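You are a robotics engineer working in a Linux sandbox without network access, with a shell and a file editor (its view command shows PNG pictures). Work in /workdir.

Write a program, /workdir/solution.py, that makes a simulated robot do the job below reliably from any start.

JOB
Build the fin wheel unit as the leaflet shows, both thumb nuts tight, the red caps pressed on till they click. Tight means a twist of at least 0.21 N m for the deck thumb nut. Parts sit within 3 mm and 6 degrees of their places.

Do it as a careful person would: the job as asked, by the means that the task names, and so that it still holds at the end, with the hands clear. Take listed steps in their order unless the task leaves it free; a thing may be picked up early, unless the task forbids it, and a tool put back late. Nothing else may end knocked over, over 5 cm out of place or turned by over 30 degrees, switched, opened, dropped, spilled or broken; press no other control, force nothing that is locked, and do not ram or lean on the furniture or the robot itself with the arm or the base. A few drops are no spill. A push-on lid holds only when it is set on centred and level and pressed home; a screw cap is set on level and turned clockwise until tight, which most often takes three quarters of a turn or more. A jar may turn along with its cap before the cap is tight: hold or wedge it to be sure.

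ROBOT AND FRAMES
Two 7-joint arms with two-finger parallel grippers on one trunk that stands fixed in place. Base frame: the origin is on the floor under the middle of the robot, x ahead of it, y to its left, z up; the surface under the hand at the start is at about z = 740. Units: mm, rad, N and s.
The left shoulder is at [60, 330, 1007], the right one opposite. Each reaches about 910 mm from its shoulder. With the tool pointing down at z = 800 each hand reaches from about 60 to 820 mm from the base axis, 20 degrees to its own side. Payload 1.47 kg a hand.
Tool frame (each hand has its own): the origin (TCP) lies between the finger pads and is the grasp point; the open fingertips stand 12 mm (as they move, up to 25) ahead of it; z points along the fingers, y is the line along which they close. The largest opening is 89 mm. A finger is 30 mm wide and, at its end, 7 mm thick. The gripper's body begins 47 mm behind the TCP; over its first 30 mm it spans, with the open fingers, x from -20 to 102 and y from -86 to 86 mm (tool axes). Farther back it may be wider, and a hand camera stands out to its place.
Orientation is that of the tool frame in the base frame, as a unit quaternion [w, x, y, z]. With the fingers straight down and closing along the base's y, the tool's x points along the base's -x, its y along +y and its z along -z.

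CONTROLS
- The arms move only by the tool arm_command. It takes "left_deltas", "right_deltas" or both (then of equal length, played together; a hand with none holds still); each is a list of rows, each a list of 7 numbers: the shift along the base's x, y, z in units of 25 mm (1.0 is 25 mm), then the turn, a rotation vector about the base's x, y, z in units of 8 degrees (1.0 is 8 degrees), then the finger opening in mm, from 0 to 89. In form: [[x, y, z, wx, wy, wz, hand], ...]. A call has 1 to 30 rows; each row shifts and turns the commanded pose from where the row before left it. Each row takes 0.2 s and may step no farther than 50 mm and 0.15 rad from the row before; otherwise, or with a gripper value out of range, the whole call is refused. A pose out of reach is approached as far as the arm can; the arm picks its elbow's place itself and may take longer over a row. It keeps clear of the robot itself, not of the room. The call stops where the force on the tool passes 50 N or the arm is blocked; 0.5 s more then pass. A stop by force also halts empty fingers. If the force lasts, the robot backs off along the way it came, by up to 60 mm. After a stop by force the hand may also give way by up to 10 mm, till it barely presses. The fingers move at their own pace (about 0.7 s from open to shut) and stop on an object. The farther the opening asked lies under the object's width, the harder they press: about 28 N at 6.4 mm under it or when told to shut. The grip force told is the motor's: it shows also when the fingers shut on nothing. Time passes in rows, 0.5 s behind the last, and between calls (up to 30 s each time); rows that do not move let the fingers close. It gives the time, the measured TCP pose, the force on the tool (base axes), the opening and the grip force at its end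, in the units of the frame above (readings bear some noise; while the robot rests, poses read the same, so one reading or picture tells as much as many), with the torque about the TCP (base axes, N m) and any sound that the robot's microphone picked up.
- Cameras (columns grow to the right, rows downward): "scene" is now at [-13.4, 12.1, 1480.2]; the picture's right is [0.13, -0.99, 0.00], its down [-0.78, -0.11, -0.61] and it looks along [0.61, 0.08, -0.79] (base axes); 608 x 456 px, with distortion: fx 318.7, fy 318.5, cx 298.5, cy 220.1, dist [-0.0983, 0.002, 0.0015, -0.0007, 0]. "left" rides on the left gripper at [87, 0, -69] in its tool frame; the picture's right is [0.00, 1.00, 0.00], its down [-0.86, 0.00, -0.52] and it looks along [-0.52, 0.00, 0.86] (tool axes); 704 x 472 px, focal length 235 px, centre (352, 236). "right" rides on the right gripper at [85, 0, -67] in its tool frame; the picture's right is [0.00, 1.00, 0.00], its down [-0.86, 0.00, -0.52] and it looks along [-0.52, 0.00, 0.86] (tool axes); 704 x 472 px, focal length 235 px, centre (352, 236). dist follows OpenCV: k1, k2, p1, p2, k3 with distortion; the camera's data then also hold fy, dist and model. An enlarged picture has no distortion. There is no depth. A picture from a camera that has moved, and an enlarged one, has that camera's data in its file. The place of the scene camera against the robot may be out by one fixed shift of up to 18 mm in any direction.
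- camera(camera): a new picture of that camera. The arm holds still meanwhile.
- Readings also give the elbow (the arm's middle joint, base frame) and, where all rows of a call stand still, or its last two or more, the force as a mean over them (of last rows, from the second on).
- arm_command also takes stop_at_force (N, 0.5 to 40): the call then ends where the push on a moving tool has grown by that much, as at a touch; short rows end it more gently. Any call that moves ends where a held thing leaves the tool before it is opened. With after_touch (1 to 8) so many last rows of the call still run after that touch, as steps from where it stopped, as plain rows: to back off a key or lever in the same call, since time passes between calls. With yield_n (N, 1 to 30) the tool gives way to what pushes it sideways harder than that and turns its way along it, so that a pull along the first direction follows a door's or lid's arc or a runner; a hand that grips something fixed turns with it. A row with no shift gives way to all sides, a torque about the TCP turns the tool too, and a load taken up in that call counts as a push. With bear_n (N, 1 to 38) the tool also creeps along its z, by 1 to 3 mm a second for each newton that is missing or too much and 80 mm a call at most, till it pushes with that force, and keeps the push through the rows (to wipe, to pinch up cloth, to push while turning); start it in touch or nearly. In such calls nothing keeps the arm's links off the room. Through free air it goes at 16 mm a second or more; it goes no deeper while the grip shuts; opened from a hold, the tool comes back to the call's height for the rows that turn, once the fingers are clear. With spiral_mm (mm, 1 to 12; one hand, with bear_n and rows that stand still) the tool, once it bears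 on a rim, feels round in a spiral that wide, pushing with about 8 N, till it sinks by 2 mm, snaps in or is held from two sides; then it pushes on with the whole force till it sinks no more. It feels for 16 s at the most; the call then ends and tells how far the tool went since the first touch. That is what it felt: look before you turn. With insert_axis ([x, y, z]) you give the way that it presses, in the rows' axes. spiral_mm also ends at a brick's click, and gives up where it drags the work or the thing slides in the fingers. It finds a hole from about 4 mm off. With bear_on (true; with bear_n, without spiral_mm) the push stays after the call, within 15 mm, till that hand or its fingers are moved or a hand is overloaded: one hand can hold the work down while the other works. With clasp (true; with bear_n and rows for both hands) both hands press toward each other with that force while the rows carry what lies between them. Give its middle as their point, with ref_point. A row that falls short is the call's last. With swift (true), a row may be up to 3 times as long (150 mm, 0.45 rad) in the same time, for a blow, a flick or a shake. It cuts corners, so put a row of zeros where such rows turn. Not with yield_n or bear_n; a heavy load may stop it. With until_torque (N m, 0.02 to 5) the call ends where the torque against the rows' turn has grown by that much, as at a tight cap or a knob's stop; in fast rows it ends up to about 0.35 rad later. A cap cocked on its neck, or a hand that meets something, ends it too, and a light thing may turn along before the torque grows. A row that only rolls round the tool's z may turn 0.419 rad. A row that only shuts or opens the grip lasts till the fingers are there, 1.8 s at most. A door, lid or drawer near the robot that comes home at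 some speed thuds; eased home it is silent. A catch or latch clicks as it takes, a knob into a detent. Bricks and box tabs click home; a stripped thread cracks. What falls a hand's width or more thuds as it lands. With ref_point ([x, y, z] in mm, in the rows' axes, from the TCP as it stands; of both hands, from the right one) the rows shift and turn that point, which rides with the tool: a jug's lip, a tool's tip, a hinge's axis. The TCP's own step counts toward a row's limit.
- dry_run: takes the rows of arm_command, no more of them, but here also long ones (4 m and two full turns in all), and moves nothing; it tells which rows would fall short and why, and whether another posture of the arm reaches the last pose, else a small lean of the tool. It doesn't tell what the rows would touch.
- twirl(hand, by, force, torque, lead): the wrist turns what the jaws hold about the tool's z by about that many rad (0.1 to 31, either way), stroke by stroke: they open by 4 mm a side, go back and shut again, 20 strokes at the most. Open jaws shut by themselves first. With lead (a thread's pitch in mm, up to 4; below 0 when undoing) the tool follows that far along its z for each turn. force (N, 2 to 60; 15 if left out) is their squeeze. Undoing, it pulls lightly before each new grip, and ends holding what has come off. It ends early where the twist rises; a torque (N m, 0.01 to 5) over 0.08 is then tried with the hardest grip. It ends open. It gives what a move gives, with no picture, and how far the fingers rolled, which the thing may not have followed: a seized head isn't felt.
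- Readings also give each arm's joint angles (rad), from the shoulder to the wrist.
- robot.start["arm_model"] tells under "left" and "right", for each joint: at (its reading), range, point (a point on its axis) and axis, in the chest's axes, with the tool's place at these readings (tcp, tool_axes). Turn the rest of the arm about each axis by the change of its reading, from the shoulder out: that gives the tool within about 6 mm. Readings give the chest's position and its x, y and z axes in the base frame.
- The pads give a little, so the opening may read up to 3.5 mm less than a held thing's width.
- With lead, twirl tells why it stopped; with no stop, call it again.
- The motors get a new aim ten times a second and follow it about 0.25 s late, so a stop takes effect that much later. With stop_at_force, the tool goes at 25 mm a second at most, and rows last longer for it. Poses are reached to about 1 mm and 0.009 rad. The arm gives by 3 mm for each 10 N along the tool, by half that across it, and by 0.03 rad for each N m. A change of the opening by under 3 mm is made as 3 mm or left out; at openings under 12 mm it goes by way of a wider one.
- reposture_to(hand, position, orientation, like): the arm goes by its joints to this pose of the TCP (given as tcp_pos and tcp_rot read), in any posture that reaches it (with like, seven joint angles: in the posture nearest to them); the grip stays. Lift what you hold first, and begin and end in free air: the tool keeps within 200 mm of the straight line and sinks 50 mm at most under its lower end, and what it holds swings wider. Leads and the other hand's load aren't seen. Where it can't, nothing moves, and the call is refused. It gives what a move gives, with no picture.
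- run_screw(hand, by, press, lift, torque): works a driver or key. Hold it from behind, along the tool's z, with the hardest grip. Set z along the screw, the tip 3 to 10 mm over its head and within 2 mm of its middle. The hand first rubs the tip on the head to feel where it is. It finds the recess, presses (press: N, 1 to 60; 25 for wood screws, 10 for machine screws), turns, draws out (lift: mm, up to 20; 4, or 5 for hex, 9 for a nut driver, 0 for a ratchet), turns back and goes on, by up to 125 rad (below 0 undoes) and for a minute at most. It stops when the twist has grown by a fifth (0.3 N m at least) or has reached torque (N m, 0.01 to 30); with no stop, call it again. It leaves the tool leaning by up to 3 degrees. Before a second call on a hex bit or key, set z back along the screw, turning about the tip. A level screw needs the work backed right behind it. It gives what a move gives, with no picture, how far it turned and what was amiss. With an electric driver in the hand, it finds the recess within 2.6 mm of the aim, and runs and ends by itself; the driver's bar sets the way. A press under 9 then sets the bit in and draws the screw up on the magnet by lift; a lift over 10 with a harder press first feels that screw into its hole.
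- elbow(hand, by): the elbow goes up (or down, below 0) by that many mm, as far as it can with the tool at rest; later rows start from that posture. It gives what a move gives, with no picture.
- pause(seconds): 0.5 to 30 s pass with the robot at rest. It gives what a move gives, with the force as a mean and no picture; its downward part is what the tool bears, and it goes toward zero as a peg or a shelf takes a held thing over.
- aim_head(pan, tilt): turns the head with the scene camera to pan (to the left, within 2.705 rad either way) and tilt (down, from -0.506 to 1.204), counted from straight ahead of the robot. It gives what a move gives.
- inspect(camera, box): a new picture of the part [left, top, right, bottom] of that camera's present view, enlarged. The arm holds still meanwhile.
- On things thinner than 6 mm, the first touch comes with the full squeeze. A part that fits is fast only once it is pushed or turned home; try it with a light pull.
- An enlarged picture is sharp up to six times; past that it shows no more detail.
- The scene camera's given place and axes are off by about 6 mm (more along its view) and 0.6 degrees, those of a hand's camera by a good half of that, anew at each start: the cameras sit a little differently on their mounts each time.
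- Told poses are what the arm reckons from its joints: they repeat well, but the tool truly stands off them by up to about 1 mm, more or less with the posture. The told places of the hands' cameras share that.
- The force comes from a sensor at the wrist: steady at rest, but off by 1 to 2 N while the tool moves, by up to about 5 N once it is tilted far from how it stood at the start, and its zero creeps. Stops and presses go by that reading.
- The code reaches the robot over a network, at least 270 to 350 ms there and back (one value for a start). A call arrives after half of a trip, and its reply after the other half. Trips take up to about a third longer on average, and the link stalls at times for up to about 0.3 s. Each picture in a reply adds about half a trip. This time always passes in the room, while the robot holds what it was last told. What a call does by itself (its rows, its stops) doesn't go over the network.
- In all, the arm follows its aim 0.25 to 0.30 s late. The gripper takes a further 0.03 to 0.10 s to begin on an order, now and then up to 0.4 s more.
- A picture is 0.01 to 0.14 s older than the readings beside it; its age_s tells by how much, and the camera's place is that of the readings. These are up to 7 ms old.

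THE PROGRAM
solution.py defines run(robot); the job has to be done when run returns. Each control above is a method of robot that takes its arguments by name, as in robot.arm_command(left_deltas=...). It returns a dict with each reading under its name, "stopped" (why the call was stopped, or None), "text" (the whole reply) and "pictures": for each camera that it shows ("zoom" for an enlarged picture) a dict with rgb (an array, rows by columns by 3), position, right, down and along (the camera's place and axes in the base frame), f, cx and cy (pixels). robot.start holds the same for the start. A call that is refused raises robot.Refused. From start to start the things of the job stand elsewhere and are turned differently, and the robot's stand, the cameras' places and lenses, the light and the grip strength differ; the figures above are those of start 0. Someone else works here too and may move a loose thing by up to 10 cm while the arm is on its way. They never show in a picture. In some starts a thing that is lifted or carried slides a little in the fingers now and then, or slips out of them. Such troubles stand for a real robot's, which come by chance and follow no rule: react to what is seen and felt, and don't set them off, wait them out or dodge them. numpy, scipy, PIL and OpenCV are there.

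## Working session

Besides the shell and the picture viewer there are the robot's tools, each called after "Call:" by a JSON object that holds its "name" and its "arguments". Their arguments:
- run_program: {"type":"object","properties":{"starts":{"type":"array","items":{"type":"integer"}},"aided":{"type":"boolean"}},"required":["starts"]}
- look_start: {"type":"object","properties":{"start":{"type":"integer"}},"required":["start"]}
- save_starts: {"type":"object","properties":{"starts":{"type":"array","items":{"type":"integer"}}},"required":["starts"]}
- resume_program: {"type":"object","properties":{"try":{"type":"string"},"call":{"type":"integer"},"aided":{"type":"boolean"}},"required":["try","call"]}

Start 0 reads:
time: 0.0
left_tcp_pos: [399.0, 234.7, 1067.0]
left_tcp_rot: [0.001, 0.0, 1.0, 0.0]
left_ft_force: [0.0, 0.0, 0.0]
left_ft_torque: [0.0, 0.0, 0.0]
left_gripper_width: 88.7
left_gripper_force: 0.1
left_joint angles: [1.442, -0.74, -0.81, 2.138, -0.511, 1.566, -2.356]
left_elbow: [76.1, 503.7, 1248.0]
right_tcp_pos: [453.5, -93.6, 1035.9]
right_tcp_rot: [0.0, 0.0, 1.0, 0.0]
right_ft_force: [0.0, 0.0, 0.0]
right_ft_torque: [0.0, 0.0, 0.0]
right_gripper_width: 88.7
right_gripper_force: 0.1
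right_joint angles: [0.445, -0.068, 0.093, 1.92, 0.007, 1.29, -2.606]
right_elbow: [86.9, -312.0, 1303.0]
chest position: [-0.1, 0.0, 1007.0]
chest axes: [[1.0, -0.0004, 0.0], [0.0004, 1.0, 0.0], [0.0, 0.0, 1.0]]
head pan, tilt: [0.134, 0.913]
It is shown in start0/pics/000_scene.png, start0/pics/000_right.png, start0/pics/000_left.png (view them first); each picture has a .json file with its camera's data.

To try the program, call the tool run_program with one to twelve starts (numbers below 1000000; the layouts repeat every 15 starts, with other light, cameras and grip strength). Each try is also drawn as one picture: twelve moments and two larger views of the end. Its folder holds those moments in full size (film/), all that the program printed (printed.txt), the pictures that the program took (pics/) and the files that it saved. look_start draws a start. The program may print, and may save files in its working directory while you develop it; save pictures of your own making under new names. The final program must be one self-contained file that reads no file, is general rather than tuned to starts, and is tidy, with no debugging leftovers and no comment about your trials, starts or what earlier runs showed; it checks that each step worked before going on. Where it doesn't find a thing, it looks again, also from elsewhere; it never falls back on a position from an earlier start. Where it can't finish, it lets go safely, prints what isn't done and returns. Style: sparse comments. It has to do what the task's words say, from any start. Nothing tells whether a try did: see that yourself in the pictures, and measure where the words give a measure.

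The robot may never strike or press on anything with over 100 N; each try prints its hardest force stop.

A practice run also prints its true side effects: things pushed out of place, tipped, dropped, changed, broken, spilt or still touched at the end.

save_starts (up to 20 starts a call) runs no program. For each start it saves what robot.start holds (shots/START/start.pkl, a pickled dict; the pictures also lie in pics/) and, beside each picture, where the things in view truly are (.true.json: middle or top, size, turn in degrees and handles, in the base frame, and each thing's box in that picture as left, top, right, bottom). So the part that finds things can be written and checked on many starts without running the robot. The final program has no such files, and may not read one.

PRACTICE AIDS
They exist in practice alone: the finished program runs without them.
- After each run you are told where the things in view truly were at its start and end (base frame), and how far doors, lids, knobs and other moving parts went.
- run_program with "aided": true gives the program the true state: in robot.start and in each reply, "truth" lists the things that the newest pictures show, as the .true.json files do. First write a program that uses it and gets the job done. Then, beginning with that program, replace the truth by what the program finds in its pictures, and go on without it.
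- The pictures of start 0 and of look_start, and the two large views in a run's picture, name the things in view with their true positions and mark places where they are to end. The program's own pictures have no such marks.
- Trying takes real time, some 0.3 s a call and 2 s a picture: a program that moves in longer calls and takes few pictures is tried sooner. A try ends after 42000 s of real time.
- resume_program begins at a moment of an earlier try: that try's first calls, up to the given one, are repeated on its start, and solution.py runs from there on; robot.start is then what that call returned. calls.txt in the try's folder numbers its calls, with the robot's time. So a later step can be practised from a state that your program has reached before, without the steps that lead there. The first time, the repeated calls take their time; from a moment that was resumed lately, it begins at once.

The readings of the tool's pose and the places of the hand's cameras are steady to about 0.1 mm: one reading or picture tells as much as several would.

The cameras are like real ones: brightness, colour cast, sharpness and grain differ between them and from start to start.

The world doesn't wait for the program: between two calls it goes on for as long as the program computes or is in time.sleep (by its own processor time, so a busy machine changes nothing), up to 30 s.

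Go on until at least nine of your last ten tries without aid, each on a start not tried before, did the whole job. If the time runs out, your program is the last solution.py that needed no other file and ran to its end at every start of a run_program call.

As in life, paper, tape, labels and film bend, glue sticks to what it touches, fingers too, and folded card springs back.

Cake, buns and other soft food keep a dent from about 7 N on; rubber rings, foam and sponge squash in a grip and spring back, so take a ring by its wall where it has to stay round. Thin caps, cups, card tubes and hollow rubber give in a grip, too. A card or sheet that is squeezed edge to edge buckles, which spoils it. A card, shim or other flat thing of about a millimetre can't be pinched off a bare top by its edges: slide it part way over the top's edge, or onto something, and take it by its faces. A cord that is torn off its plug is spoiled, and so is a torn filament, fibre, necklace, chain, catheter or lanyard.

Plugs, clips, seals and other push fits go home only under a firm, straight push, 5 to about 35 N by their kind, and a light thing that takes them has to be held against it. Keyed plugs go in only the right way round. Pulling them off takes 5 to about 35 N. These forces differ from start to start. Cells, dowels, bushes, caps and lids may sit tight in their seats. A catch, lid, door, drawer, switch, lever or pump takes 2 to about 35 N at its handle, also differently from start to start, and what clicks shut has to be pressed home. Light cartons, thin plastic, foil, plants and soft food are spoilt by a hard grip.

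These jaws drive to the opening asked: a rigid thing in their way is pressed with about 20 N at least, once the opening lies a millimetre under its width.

```bash
cd /workdir; ls -laR . | head -50; cat start0/pics/*.json; nproc; free -g; python3 -c "import cv2, scipy, numpy; print(cv2.__version__, scipy.__version__, numpy.__version__)"
```

```text
.:
total 16
drwxr-xr-x  4 agent agent 4096 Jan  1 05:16 .
drwxr-xr-x 22 root  root  4096 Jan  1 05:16 ..
drwxr-xr-x  2 agent agent 4096 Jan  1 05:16 pics
drwxr-xr-x  3 agent agent 4096 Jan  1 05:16 start0

./pics:
total 8
drwxr-xr-x 2 agent agent 4096 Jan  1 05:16 .
drwxr-xr-x 4 agent agent 4096 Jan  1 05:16 ..

./start0:
total 12
drwxr-xr-x 3 agent agent 4096 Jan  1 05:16 .
drwxr-xr-x 4 agent agent 4096 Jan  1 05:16 ..
drwxr-xr-x 2 agent agent 4096 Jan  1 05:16 pics

./start0/pics:
total 1444
drwxr-xr-x 2 agent agent   4096 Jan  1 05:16 .
drwxr-xr-x 3 agent agent   4096 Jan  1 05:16 ..
-rw-r--r-- 1 agent agent    192 Jan  1  1970 000_left.json
-rw-r--r-- 1 agent agent 544999 Jan  1  1970 000_left.png
-rw-r--r-- 1 agent agent    190 Jan  1  1970 000_right.json
-rw-r--r-- 1 agent agent 466227 Jan  1  1970 000_right.png
-rw-r--r-- 1 agent agent    273 Jan  1  1970 000_scene.json
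-rw-r--r-- 1 agent agent 441885 Jan  1  1970 000_scene.png
{"position": [312.0, 235.4, 1136.1], "right": [-0.0004, 1.0, 0.0011], "down": [0.8554, -0.0001, 0.518], "along": [0.518, 0.0011, -0.8554], "f": 235.2, "cx": 352.0, "cy": 236.0, "age_s": 0.091}{"position": [367.8, -92.5, 1103.3], "right": [0.0007, 1.0, 0.0005], "down": [0.8558, -0.0008, 0.5173], "along": [0.5173, 0.0, -0.8558], "f": 235.2, "cx": 352.0, "cy": 236.0, "age_s": 0.105}{"position": [-13.4, 12.1, 1480.2], "right": [0.1343, -0.9909, 0.0], "down": [-0.7842, -0.1063, -0.6113], "along": [0.6057, 0.0821, -0.7914], "f": 318.7, "cx": 298.5, "cy": 220.1, "fy": 318.5, "dist": [-0.0983, 0.002, 0.0015, -0.0007, 0], "model": "radial", "age_s": 0.085}2
               total        used        free      shared  buff/cache   available
Mem:               3           0           3           0           0           3
Swap:              0           0           0
4.12.0 1.16.1 2.3.5
```

View /workdir/start0/pics/000_scene.png

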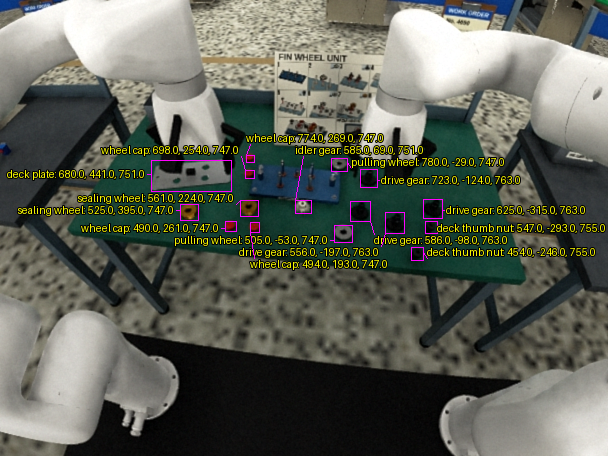

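View /workdir/start0/pics/000_right.png

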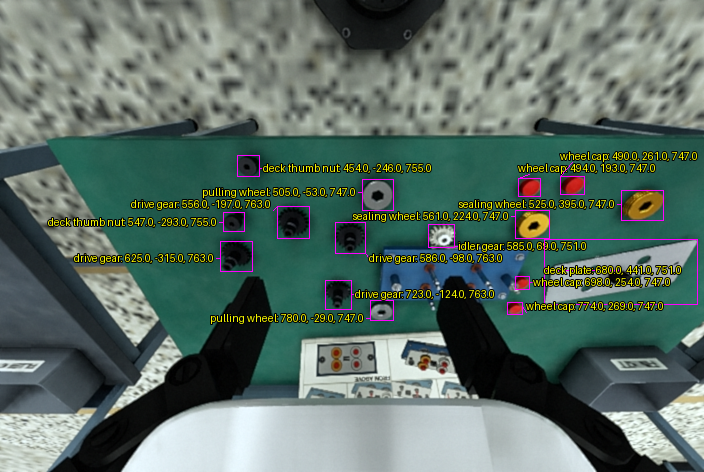

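View /workdir/start0/pics/000_left.png

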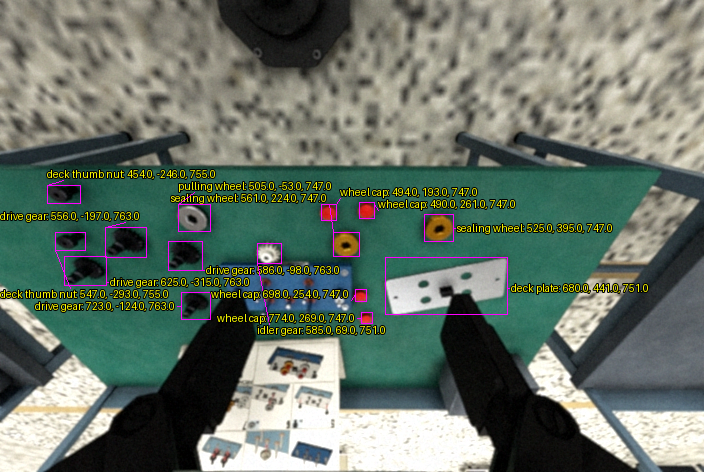

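Call:
{"name": "save_starts", "arguments": {"starts": [0,1,2,3,4,5,6,7,8,9,10,11,12,13,14]}}

```text
shots/0: start.pkl, pics/000_scene.true.json, pics/000_right.true.json, pics/000_left.true.json
shots/1: start.pkl, pics/000_scene.true.json, pics/000_right.true.json, pics/000_left.true.json
shots/2: start.pkl, pics/000_scene.true.json, pics/000_right.true.json, pics/000_left.true.json
shots/3: start.pkl, pics/000_scene.true.json, pics/000_right.true.json, pics/000_left.true.json
shots/4: start.pkl, pics/000_scene.true.json, pics/000_right.true.json, pics/000_left.true.json
shots/5: start.pkl, pics/000_scene.true.json, pics/000_right.true.json, pics/000_left.true.json
shots/6: start.pkl, pics/000_scene.true.json, pics/000_right.true.json, pics/000_left.true.json
shots/7: start.pkl, pics/000_scene.true.json, pics/000_right.true.json, pics/000_left.true.json
shots/8: start.pkl, pics/000_scene.true.json, pics/000_right.true.json, pics/000_left.true.json
shots/9: start.pkl, pics/000_scene.true.json, pics/000_right.true.json, pics/000_left.true.json
shots/10: start.pkl, pics/000_scene.true.json, pics/000_right.true.json, pics/000_left.true.json
shots/11: start.pkl, pics/000_scene.true.json, pics/000_right.true.json, pics/000_left.true.json
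shots/12: start.pkl, pics/000_scene.true.json, pics/000_right.true.json, pics/000_left.true.json
shots/13: start.pkl, pics/000_scene.true.json, pics/000_right.true.json, pics/000_left.true.json
shots/14: start.pkl, pics/000_scene.true.json, pics/000_right.true.json, pics/000_left.true.json
```

```bash
cd /workdir; ls -R shots | head -30; cat shots/0/pics/*scene*.true.json; python3 -c "
import pickle
d=pickle.load(open('shots/0/start.pkl','rb'))
for k,v in d.items():
    if k!='pictures': print(k,v)
print({k:{a:b for a,b in v.items() if a!='rgb'} for k,v in d['pictures'].items()})
"
```

```text
shots:
0
1
10
11
12
13
14
2
3
4
5
6
7
8
9

shots/0:
pics
start.pkl

shots/0/pics:
000_left.json
000_left.png
000_left.true.json
000_right.json
000_right.png
000_right.true.json
000_scene.json
000_scene.png
{"time_s": 0.0, "things": [{"name": "drive gear", "centre": [586.0, -98.0, 763.0], "size": [55.0, 55.0, 46.0], "yaw": 96.0, "tilt": 0, "foot_top_z": [740.0, 786.0], "box": [350, 201, 370, 221]}, {"name": "pulling wheel", "centre": [780.0, -29.0, 747.0], "size": [49.0, 49.0, 14.0], "yaw": 52.0, "tilt": 0, "foot_top_z": [740.0, 754.0], "box": [331, 158, 347, 171]}, {"name": "drive gear", "centre": [625.0, -315.0, 763.0], "size": [55.0, 55.0, 46.0], "yaw": 164.0, "tilt": 0, "foot_top_z": [740.0, 786.0], "box": [423, 199, 442, 218]}, {"name": "sealing wheel", "centre": [561.0, 224.0, 747.0], "size": [49.0, 49.0, 14.0], "yaw": -47.0, "tilt": 0, "foot_top_z": [740.0, 754.0], "box": [240, 200, 258, 216]}, {"name": "drive gear", "centre": [556.0, -197.0, 763.0], "size": [55.0, 55.0, 46.0], "yaw": -78.0, "tilt": 0, "foot_top_z": [740.0, 786.0], "box": [385, 212, 404, 233]}, {"name": "pulling wheel", "centre": [505.0, -53.0, 747.0], "size": [49.0, 49.0, 14.0], "yaw": 84.0, "tilt": 0, "foot_top_z":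 [740.0, 754.0], "box": [334, 225, 352, 242]}, {"name": "drive gear", "centre": [723.0, -124.0, 763.0], "size": [55.0, 55.0, 46.0], "yaw": -127.0, "tilt": 0, "foot_top_z": [740.0, 786.0], "box": [360, 169, 377, 187]}, {"name": "sealing wheel", "centre": [525.0, 395.0, 747.0], "size": [49.0, 49.0, 14.0], "yaw": -43.0, "tilt": 0, "foot_top_z": [740.0, 754.0], "box": [180, 204, 198, 220]}, {"name": "idler gear", "centre": [585.0, 69.0, 751.0], "size": [45.0, 45.0, 22.0], "yaw": -159.0, "tilt": 0, "foot_top_z": [740.0, 762.0], "box": [295, 200, 311, 213]}, {"name": "deck plate", "centre": [680.0, 441.0, 751.0], "size": [250.0, 110.0, 22.0], "yaw": -75.0, "tilt": 0, "foot_top_z": [740.0, 762.0], "box": [151, 160, 231, 191]}, {"name": "wheel cap", "centre": [494.0, 193.0, 747.0], "size": [26.0, 26.0, 14.0], "yaw": -60.0, "tilt": 0, "foot_top_z": [740.0, 754.0], "box": [250, 222, 259, 232]}, {"name": "wheel cap", "centre": [490.0, 261.0, 747.0], "size": [26.0, 26.0, 14.0], "yaw": -4.0, "tilt": 0, "foot_top_z": [740.0, 754.0], "box": [225, 221, 236, 231]}, {"name": "wheel cap", "centre": [698.0, 254.0, 747.0], "size": [26.0, 26.0, 14.0], "yaw": -116.0, "tilt": 0, "foot_top_z": [740.0, 754.0], "box": [245, 170, 254, 178]}, {"name": "wheel cap", "centre": [774.0, 269.0, 747.0], "size": [26.0, 26.0, 14.0], "yaw": -161.0, "tilt": 0, "foot_top_z": [740.0, 754.0], "box": [246, 155, 254, 162]}, {"name": "deck thumb nut", "centre": [454.0, -246.0, 755.0], "size": [28.0, 28.0, 30.0], "yaw": -140.0, "tilt": 0, "foot_top_z": [740.0, 770.0], "box": [411, 247, 423, 260]}, {"name": "deck thumb nut", "centre": [547.0, -293.0, 755.0], "size": [28.0, 28.0, 30.0], "yaw": -42.0, "tilt": 0, "foot_top_z": [740.0, 770.0], "box": [425, 221, 437, 233]}]}stopped None
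text time: 0.0
left_tcp_pos: [399.0, 234.7, 1067.0]
left_tcp_rot: [0.001, 0.0, 1.0, 0.0]
left_ft_force: [0.0, 0.0, 0.0]
left_ft_torque: [0.0, 0.0, 0.0]
left_gripper_width: 88.7
left_gripper_force: 0.1
left_joint angles: [1.442, -0.74, -0.81, 2.138, -0.511, 1.566, -2.356]
left_elbow: [76.1, 503.7, 1248.0]
right_tcp_pos: [453.5, -93.6, 1035.9]
right_tcp_rot: [0.0, 0.0, 1.0, 0.0]
right_ft_force: [0.0, 0.0, 0.0]
right_ft_torque: [0.0, 0.0, 0.0]
right_gripper_width: 88.7
right_gripper_force: 0.1
right_joint angles: [0.445, -0.068, 0.093, 1.92, 0.007, 1.29, -2.606]
right_elbow: [86.9, -312.0, 1303.0]
chest position: [-0.1, 0.0, 1007.0]
chest axes: [[1.0, -0.0004, 0.0], [0.0004, 1.0, 0.0], [0.0, 0.0, 1.0]]
head pan, tilt: [0.134, 0.913]
time 0.0
left_tcp_pos [399.0, 234.7, 1067.0]
left_tcp_rot [0.001, 0.0, 1.0, 0.0]
left_ft_force [0.0, 0.0, 0.0]
left_ft_torque [0.0, 0.0, 0.0]
left_gripper_width 88.7
left_gripper_force 0.1
left_joint angles [1.442, -0.74, -0.81, 2.138, -0.511, 1.566, -2.356]
left_elbow [76.1, 503.7, 1248.0]
right_tcp_pos [453.5, -93.6, 1035.9]
right_tcp_rot [0.0, 0.0, 1.0, 0.0]
right_ft_force [0.0, 0.0, 0.0]
right_ft_torque [0.0, 0.0, 0.0]
right_gripper_width 88.7
right_gripper_force 0.1
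right_joint angles [0.445, -0.068, 0.093, 1.92, 0.007, 1.29, -2.606]
right_elbow [86.9, -312.0, 1303.0]
chest position [-0.1, 0.0, 1007.0]
chest axes [[1.0, -0.0004, 0.0], [0.0004, 1.0, 0.0], [0.0, 0.0, 1.0]]
head pan, tilt [0.134, 0.913]
arm_model {'left': {'at': [1.44182, -0.7395, -0.80948, 2.13838, -0.51068, 1.56521, -2.3555], 'range': [[-3.05433, 3.05433], [-2.02458, 2.05949], [-3.05433, 3.05433], [-0.05236, 3.15905], [-3.05433, 3.05433], [-1.65806, 3.10669], [-3.05433, 3.05433]], 'point': [[60.0, 330.0, 0.0], [60.0, 330.0, 0.0], [34.6, 525.8, 216.5], [75.7, 504.2, 240.9], [344.9, 288.5, 306.8], [344.9, 288.5, 306.8], [398.8, 234.8, 209.8]], 'axis': [[0.0, 0.0, -1.0], [0.9917, 0.1286, 0.0], [0.0867, -0.6684, -0.7388], [0.6154, 0.6191, -0.4879], [-0.7072, 0.707, 0.005], [0.707, 0.7072, 0.0011], [-0.0012, -0.0004, 1.0]], 'slides': [False, False, False, False, False, False, False], 'tcp': [399.0, 234.9, 60.0], 'tool_axes': [[-1.0, -0.0008, -0.0012], [-0.0008, 1.0, 0.0004], [0.0012, 0.0004, -1.0]]}, 'right': {'at': [0.44593, -0.06859, 0.09233, 1.91916, 0.00628, 1.29015, -2.6049], 'range': [[-3.05433, 3.05433], [-2.02458, 2.05949], [-3.05433, 3.05433], [-0.05236, 3.15905], [-3.05433, 3.05433], [-1.65806, 3.10669], [-3.05433, 3.05433]], 'point': [[60.0, -330.0, 0.0], [60.0, -330.0, 0.0], [41.9, -338.7, 292.3], [86.9, -311.8, 295.9], [388.0, -132.2, 275.7], [388.0, -132.2, 275.7], [453.4, -93.4, 178.7]], 'axis': [[0.0, 0.0, 1.0], [-0.4312, 0.9022, 0.0], [-0.0618, -0.0295, 0.9977], [-0.5125, 0.8587, -0.0063], [0.8261, 0.491, -0.2765], [-0.511, 0.8596, -0.0003], [0.0007, 0.0, -1.0]], 'slides': [False, False, False, False, False, False, False], 'tcp': [453.5, -93.4, 28.9], 'tool_axes': [[-1.0, 0.0003, -0.0007], [0.0003, 1.0, 0.0], [0.0007, 0.0, -1.0]]}}
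{'scene': {'position': array([ -13.4,   12.1, 1480.2]), 'right': array([ 0.1343, -0.9909,  0.    ]), 'down': array([-0.7842, -0.1063, -0.6113]), 'along': array([ 0.6057,  0.0821, -0.7914]), 'f': 318.7, 'cx': 298.5, 'cy': 220.1, 'fy': 318.5, 'dist': array([-0.0983,  0.002 ,  0.0015, -0.0007,  0.    ]), 'model': 'radial', 'age_s': 0.085}, 'right': {'position': array([ 367.8,  -92.5, 1103.3]), 'right': array([7.e-04, 1.e+00, 5.e-04]), 'down': array([ 8.558e-01, -8.000e-04,  5.173e-01]), 'along': array([ 0.5173,  0.    , -0.8558]), 'f': 235.2, 'cx': 352.0, 'cy': 236.0, 'age_s': 0.105}, 'left': {'position': array([ 312. ,  235.4, 1136.1]), 'right': array([-4.0e-04,  1.0e+00,  1.1e-03]), 'down': array([ 8.554e-01, -1.000e-04,  5.180e-01]), 'along': array([ 0.518 ,  0.0011, -0.8554]), 'f': 235.2, 'cx': 352.0, 'cy': 236.0, 'age_s': 0.091}}
```

```bash
cd /workdir; python3 -c "
import cv2,numpy as np
ims=[cv2.imread(f'shots/{i}/pics/000_scene.png') for i in range(15)]
ims=[im[20:320,40:580] for im in ims]
cv2.imwrite('pics/scenes_a.png',np.vstack([np.hstack(ims[i:i+3]) for i in range(0,15,3)]))
"
cat > solution.py <<'E'
import numpy as np, cv2
def run(robot):
    r=robot.inspect(camera="scene", box=[265,45,395,145])
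    r=robot.inspect(camera="scene", box=[240,140,360,230])
    r=robot.inspect(camera="right", box=[290,320,490,420])
    r=robot.inspect(camera="left", box=[160,330,380,472])
    print(r['text'])
    print(r.keys())
E
```

```text
(no output)
```

View /workdir/pics/scenes_a.png

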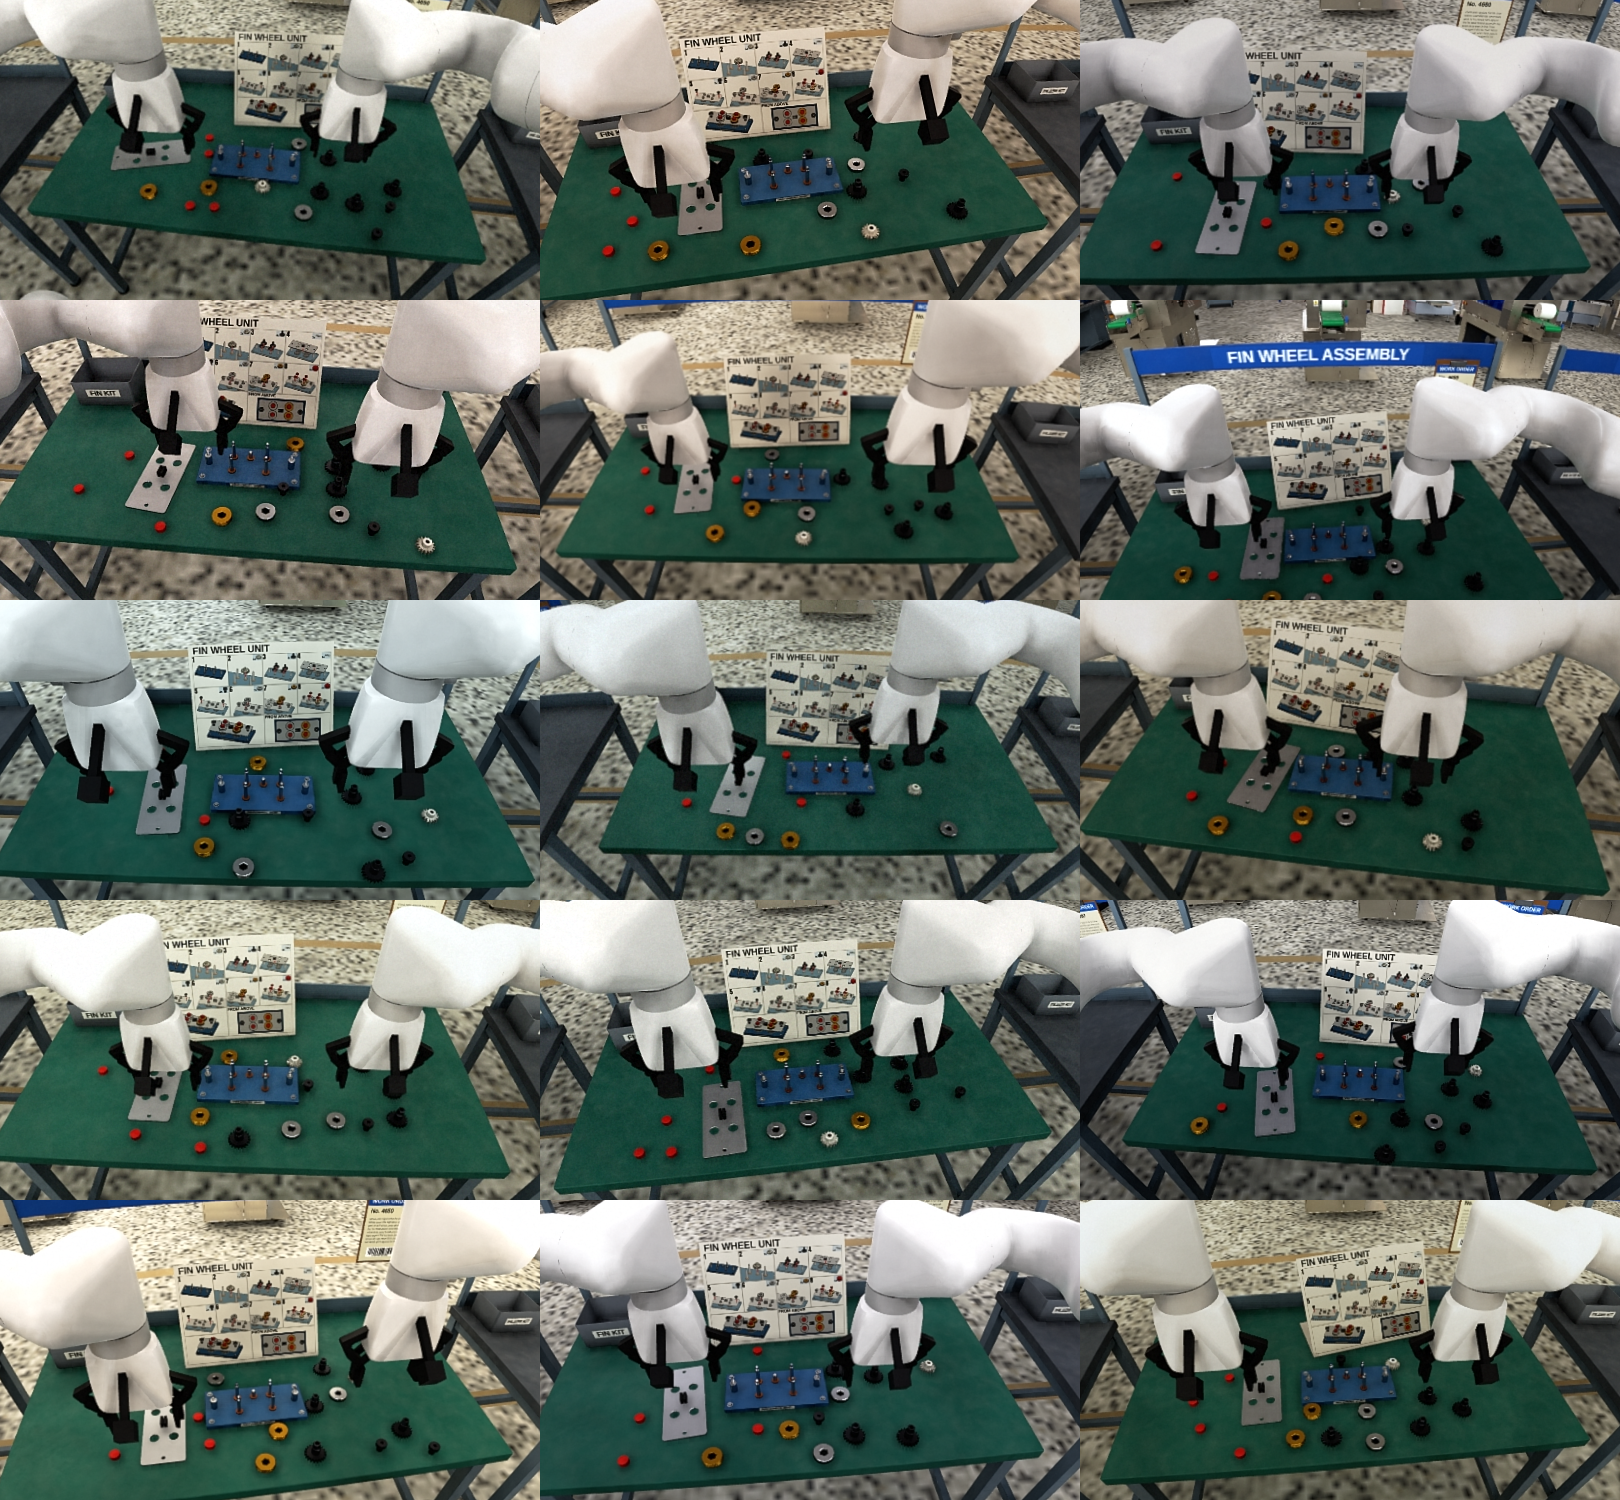

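Call:
{"name": "run_program", "arguments": {"starts": [0], "aided": true}}

```text
start 0: the program ran to its end; ended at 2 s after 4 calls; force stops 0; side effects: none; picture: runs/002_start0/film.png
truly, at the start (base frame, mm): drive gear middle [586.0, -98.0, 763.0], turned 96.0 degrees; pulling wheel middle [780.0, -29.0, 747.0], turned 52.0 degrees; drive gear middle [625.0, -315.0, 763.0], turned 164.0 degrees; sealing wheel middle [561.0, 224.0, 747.0], turned -47.0 degrees; drive gear middle [556.0, -197.0, 763.0], turned -78.0 degrees; pulling wheel middle [505.0, -53.0, 747.0], turned 84.0 degrees; drive gear middle [723.0, -124.0, 763.0], turned -127.0 degrees; sealing wheel middle [525.0, 395.0, 747.0], turned -43.0 degrees; idler gear middle [585.0, 69.0, 751.0], turned -159.0 degrees; deck plate middle [680.0, 441.0, 751.0], turned -75.0 degrees; wheel cap middle [494.0, 193.0, 747.0], turned -60.0 degrees; wheel cap middle [490.0, 261.0, 747.0], turned -4.0 degrees; wheel cap middle [698.0, 254.0, 747.0], turned -116.0 degrees; wheel cap middle [774.0, 269.0, 747.0], turned -161.0 degrees; deck thumb nut middle [454.0, -246.0, 755.0], turned -140.0 degrees; deck thumb nut middle [547.0, -293.0, 755.0], turned -42.0 degrees
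truly, at the end (base frame, mm): drive gear middle [586.0, -98.0, 763.0], turned 96.0 degrees; pulling wheel middle [780.0, -29.0, 747.0], turned 52.0 degrees; drive gear middle [625.0, -315.0, 763.0], turned 164.0 degrees; sealing wheel middle [561.0, 224.0, 747.0], turned -47.0 degrees; drive gear middle [556.0, -197.0, 763.0], turned -78.0 degrees; pulling wheel middle [505.0, -53.0, 747.0], turned 84.0 degrees; drive gear middle [723.0, -124.0, 763.0], turned -127.0 degrees; sealing wheel middle [525.0, 395.0, 747.0], turned -43.0 degrees; idler gear middle [585.0, 69.0, 751.0], turned -159.0 degrees; deck plate middle [680.0, 441.0, 751.0], turned -75.0 degrees; wheel cap middle [494.0, 193.0, 747.0], turned -60.0 degrees; wheel cap middle [490.0, 261.0, 747.0], turned -4.0 degrees; wheel cap middle [698.0, 254.0, 747.0], turned -116.0 degrees; wheel cap middle [774.0, 269.0, 747.0], turned -161.0 degrees; deck thumb nut middle [454.0, -246.0, 755.0], turned -140.0 degrees; deck thumb nut middle [547.0, -293.0, 755.0], turned -42.0 degrees
3.20 times; it has an f, cx and cy of its own
dict_keys(['stopped', 'text', '3.20 times; it has an f, cx and cy of its own', 'truth', 'pictures'])
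```

```bash
cd /workdir; ls -R runs/002_start0; cat runs/002_start0/calls.txt; cat runs/002_start0/printed.txt; python3 -c "
import cv2,glob
for f in sorted(glob.glob('runs/002_start0/pics/*.png')): print(f, cv2.imread(f).shape)"
```

```text
runs/002_start0:
calls.txt
film
film.png
pics
printed.txt
solution.py

runs/002_start0/film:
00_0s.png
01_0s.png
02_0s.png
03_0s.png
04_0s.png
05_0s.png
06_2s.png
07_2s.png
08_2s.png
09_2s.png
10_2s.png
11_2s.png

runs/002_start0/pics:
000_left.json
000_left.png
000_right.json
000_right.png
000_scene.json
000_scene.png
001_zoom.json
001_zoom.png
002_zoom.json
002_zoom.png
003_zoom.json
003_zoom.png
004_zoom.json
004_zoom.png
1 0.2 s inspect
2 0.7 s inspect
3 1.1 s inspect
4 1.7 s inspect
3.20 times; it has an f, cx and cy of its own
dict_keys(['stopped', 'text', '3.20 times; it has an f, cx and cy of its own', 'truth', 'pictures'])
runs/002_start0/pics/000_left.png (472, 704, 3)
runs/002_start0/pics/000_right.png (472, 704, 3)
runs/002_start0/pics/000_scene.png (456, 608, 3)
runs/002_start0/pics/001_zoom.png (454, 608, 3)
runs/002_start0/pics/002_zoom.png (454, 608, 3)
runs/002_start0/pics/003_zoom.png (472, 704, 3)
runs/002_start0/pics/004_zoom.png (472, 704, 3)
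```

View /workdir/runs/002_start0/film.png

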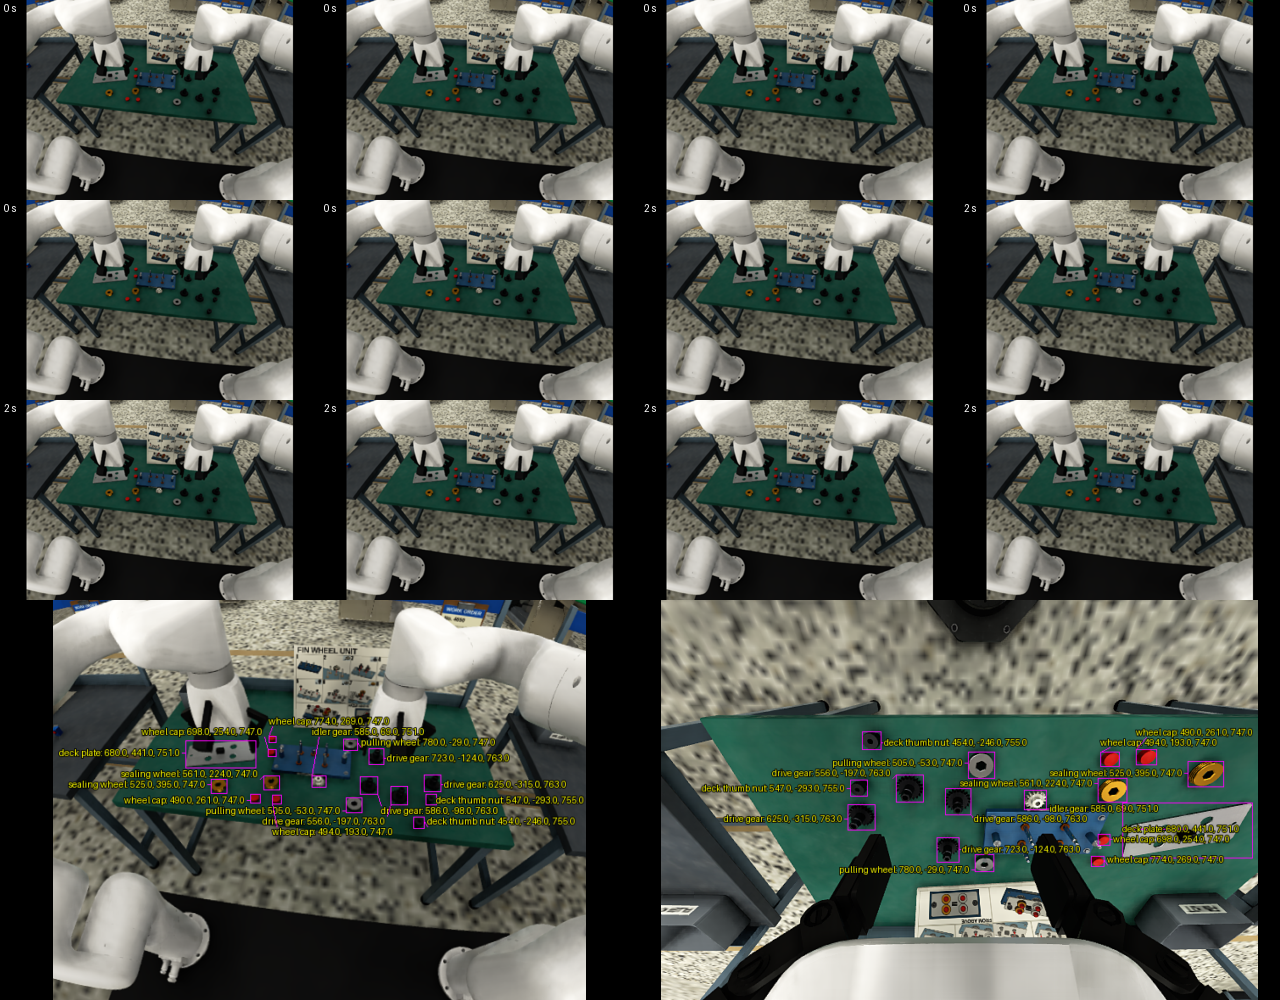

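```bash
cd /workdir; cat > solution.py <<'E'
import numpy as np, cv2
def run(robot):
    r=robot.inspect(camera="scene", box=[225,58,380,174])
    for b in ([228,70,305,128],[298,70,375,128],[228,100,305,158],[298,100,375,158],[228,120,305,178],[298,120,375,178],[245,180,360,250]):
        r=robot.inspect(camera="scene", box=b)
E
```

```text
(no output)
```

Call:
{"name": "run_program", "arguments": {"starts": [6], "aided": true}}

```text
start 6: the program ran to its end; ended at 4 s after 8 calls; force stops 0; side effects: none; picture: runs/003_start6/film.png
truly, at the start (base frame, mm): drive gear middle [582.0, 59.0, 763.0], turned -11.0 degrees; pulling wheel middle [558.0, -296.0, 747.0], turned -155.0 degrees; drive gear middle [439.0, -254.0, 763.0], turned -92.0 degrees; sealing wheel middle [498.0, 137.0, 747.0], turned -31.0 degrees; drive gear middle [786.0, -295.0, 763.0], turned -82.0 degrees; pulling wheel middle [444.0, 41.0, 747.0], turned 150.0 degrees; drive gear middle [672.0, -238.0, 763.0], turned -100.0 degrees; sealing wheel middle [797.0, 18.0, 747.0], turned -111.0 degrees; idler gear middle [609.0, -435.0, 751.0], turned -32.0 degrees; deck plate middle [662.0, 268.0, 751.0], turned 4.0 degrees; wheel cap middle [791.0, 409.0, 747.0], turned -9.0 degrees; wheel cap middle [581.0, 146.0, 747.0], turned -4.0 degrees; wheel cap middle [675.0, 422.0, 747.0], turned 129.0 degrees; wheel cap middle [843.0, 309.0, 747.0], turned 84.0 degrees; deck thumb nut middle [594.0, -113.0, 755.0], turned -68.0 degrees; deck thumb nut middle [468.0, -338.0, 755.0], turned -26.0 degrees
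truly, at the end (base frame, mm): drive gear middle [582.0, 59.0, 763.0], turned -11.0 degrees; pulling wheel middle [558.0, -296.0, 747.0], turned -155.0 degrees; drive gear middle [439.0, -254.0, 763.0], turned -92.0 degrees; sealing wheel middle [498.0, 137.0, 747.0], turned -31.0 degrees; drive gear middle [786.0, -295.0, 763.0], turned -82.0 degrees; pulling wheel middle [444.0, 41.0, 747.0], turned 150.0 degrees; drive gear middle [672.0, -238.0, 763.0], turned -100.0 degrees; sealing wheel middle [797.0, 18.0, 747.0], turned -111.0 degrees; idler gear middle [609.0, -435.0, 751.0], turned -32.0 degrees; deck plate middle [662.0, 268.0, 751.0], turned 4.0 degrees; wheel cap middle [791.0, 409.0, 747.0], turned -9.0 degrees; wheel cap middle [581.0, 146.0, 747.0], turned -4.0 degrees; wheel cap middle [675.0, 422.0, 747.0], turned 129.0 degrees; wheel cap middle [843.0, 309.0, 747.0], turned 84.0 degrees; deck thumb nut middle [594.0, -113.0, 755.0], turned -68.0 degrees; deck thumb nut middle [468.0, -338.0, 755.0], turned -26.0 degrees
```

```bash
cd /workdir; python3 -c "
import cv2,numpy as np
ims=[cv2.imread(f'runs/003_start6/pics/00{i}_zoom.png') for i in range(1,9)]
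ims=[cv2.resize(i,(608,456)) for i in ims]
cv2.imwrite('pics/leaf.png',np.vstack([np.hstack(ims[1:3]),np.hstack(ims[3:5]),np.hstack(ims[5:7])]))
cv2.imwrite('pics/leaf0.png',cv2.resize(np.hstack([ims[0],ims[7]]),None,fx=1.4,fy=1.4,interpolation=cv2.INTER_CUBIC))
"
```

```text
(no output)
```

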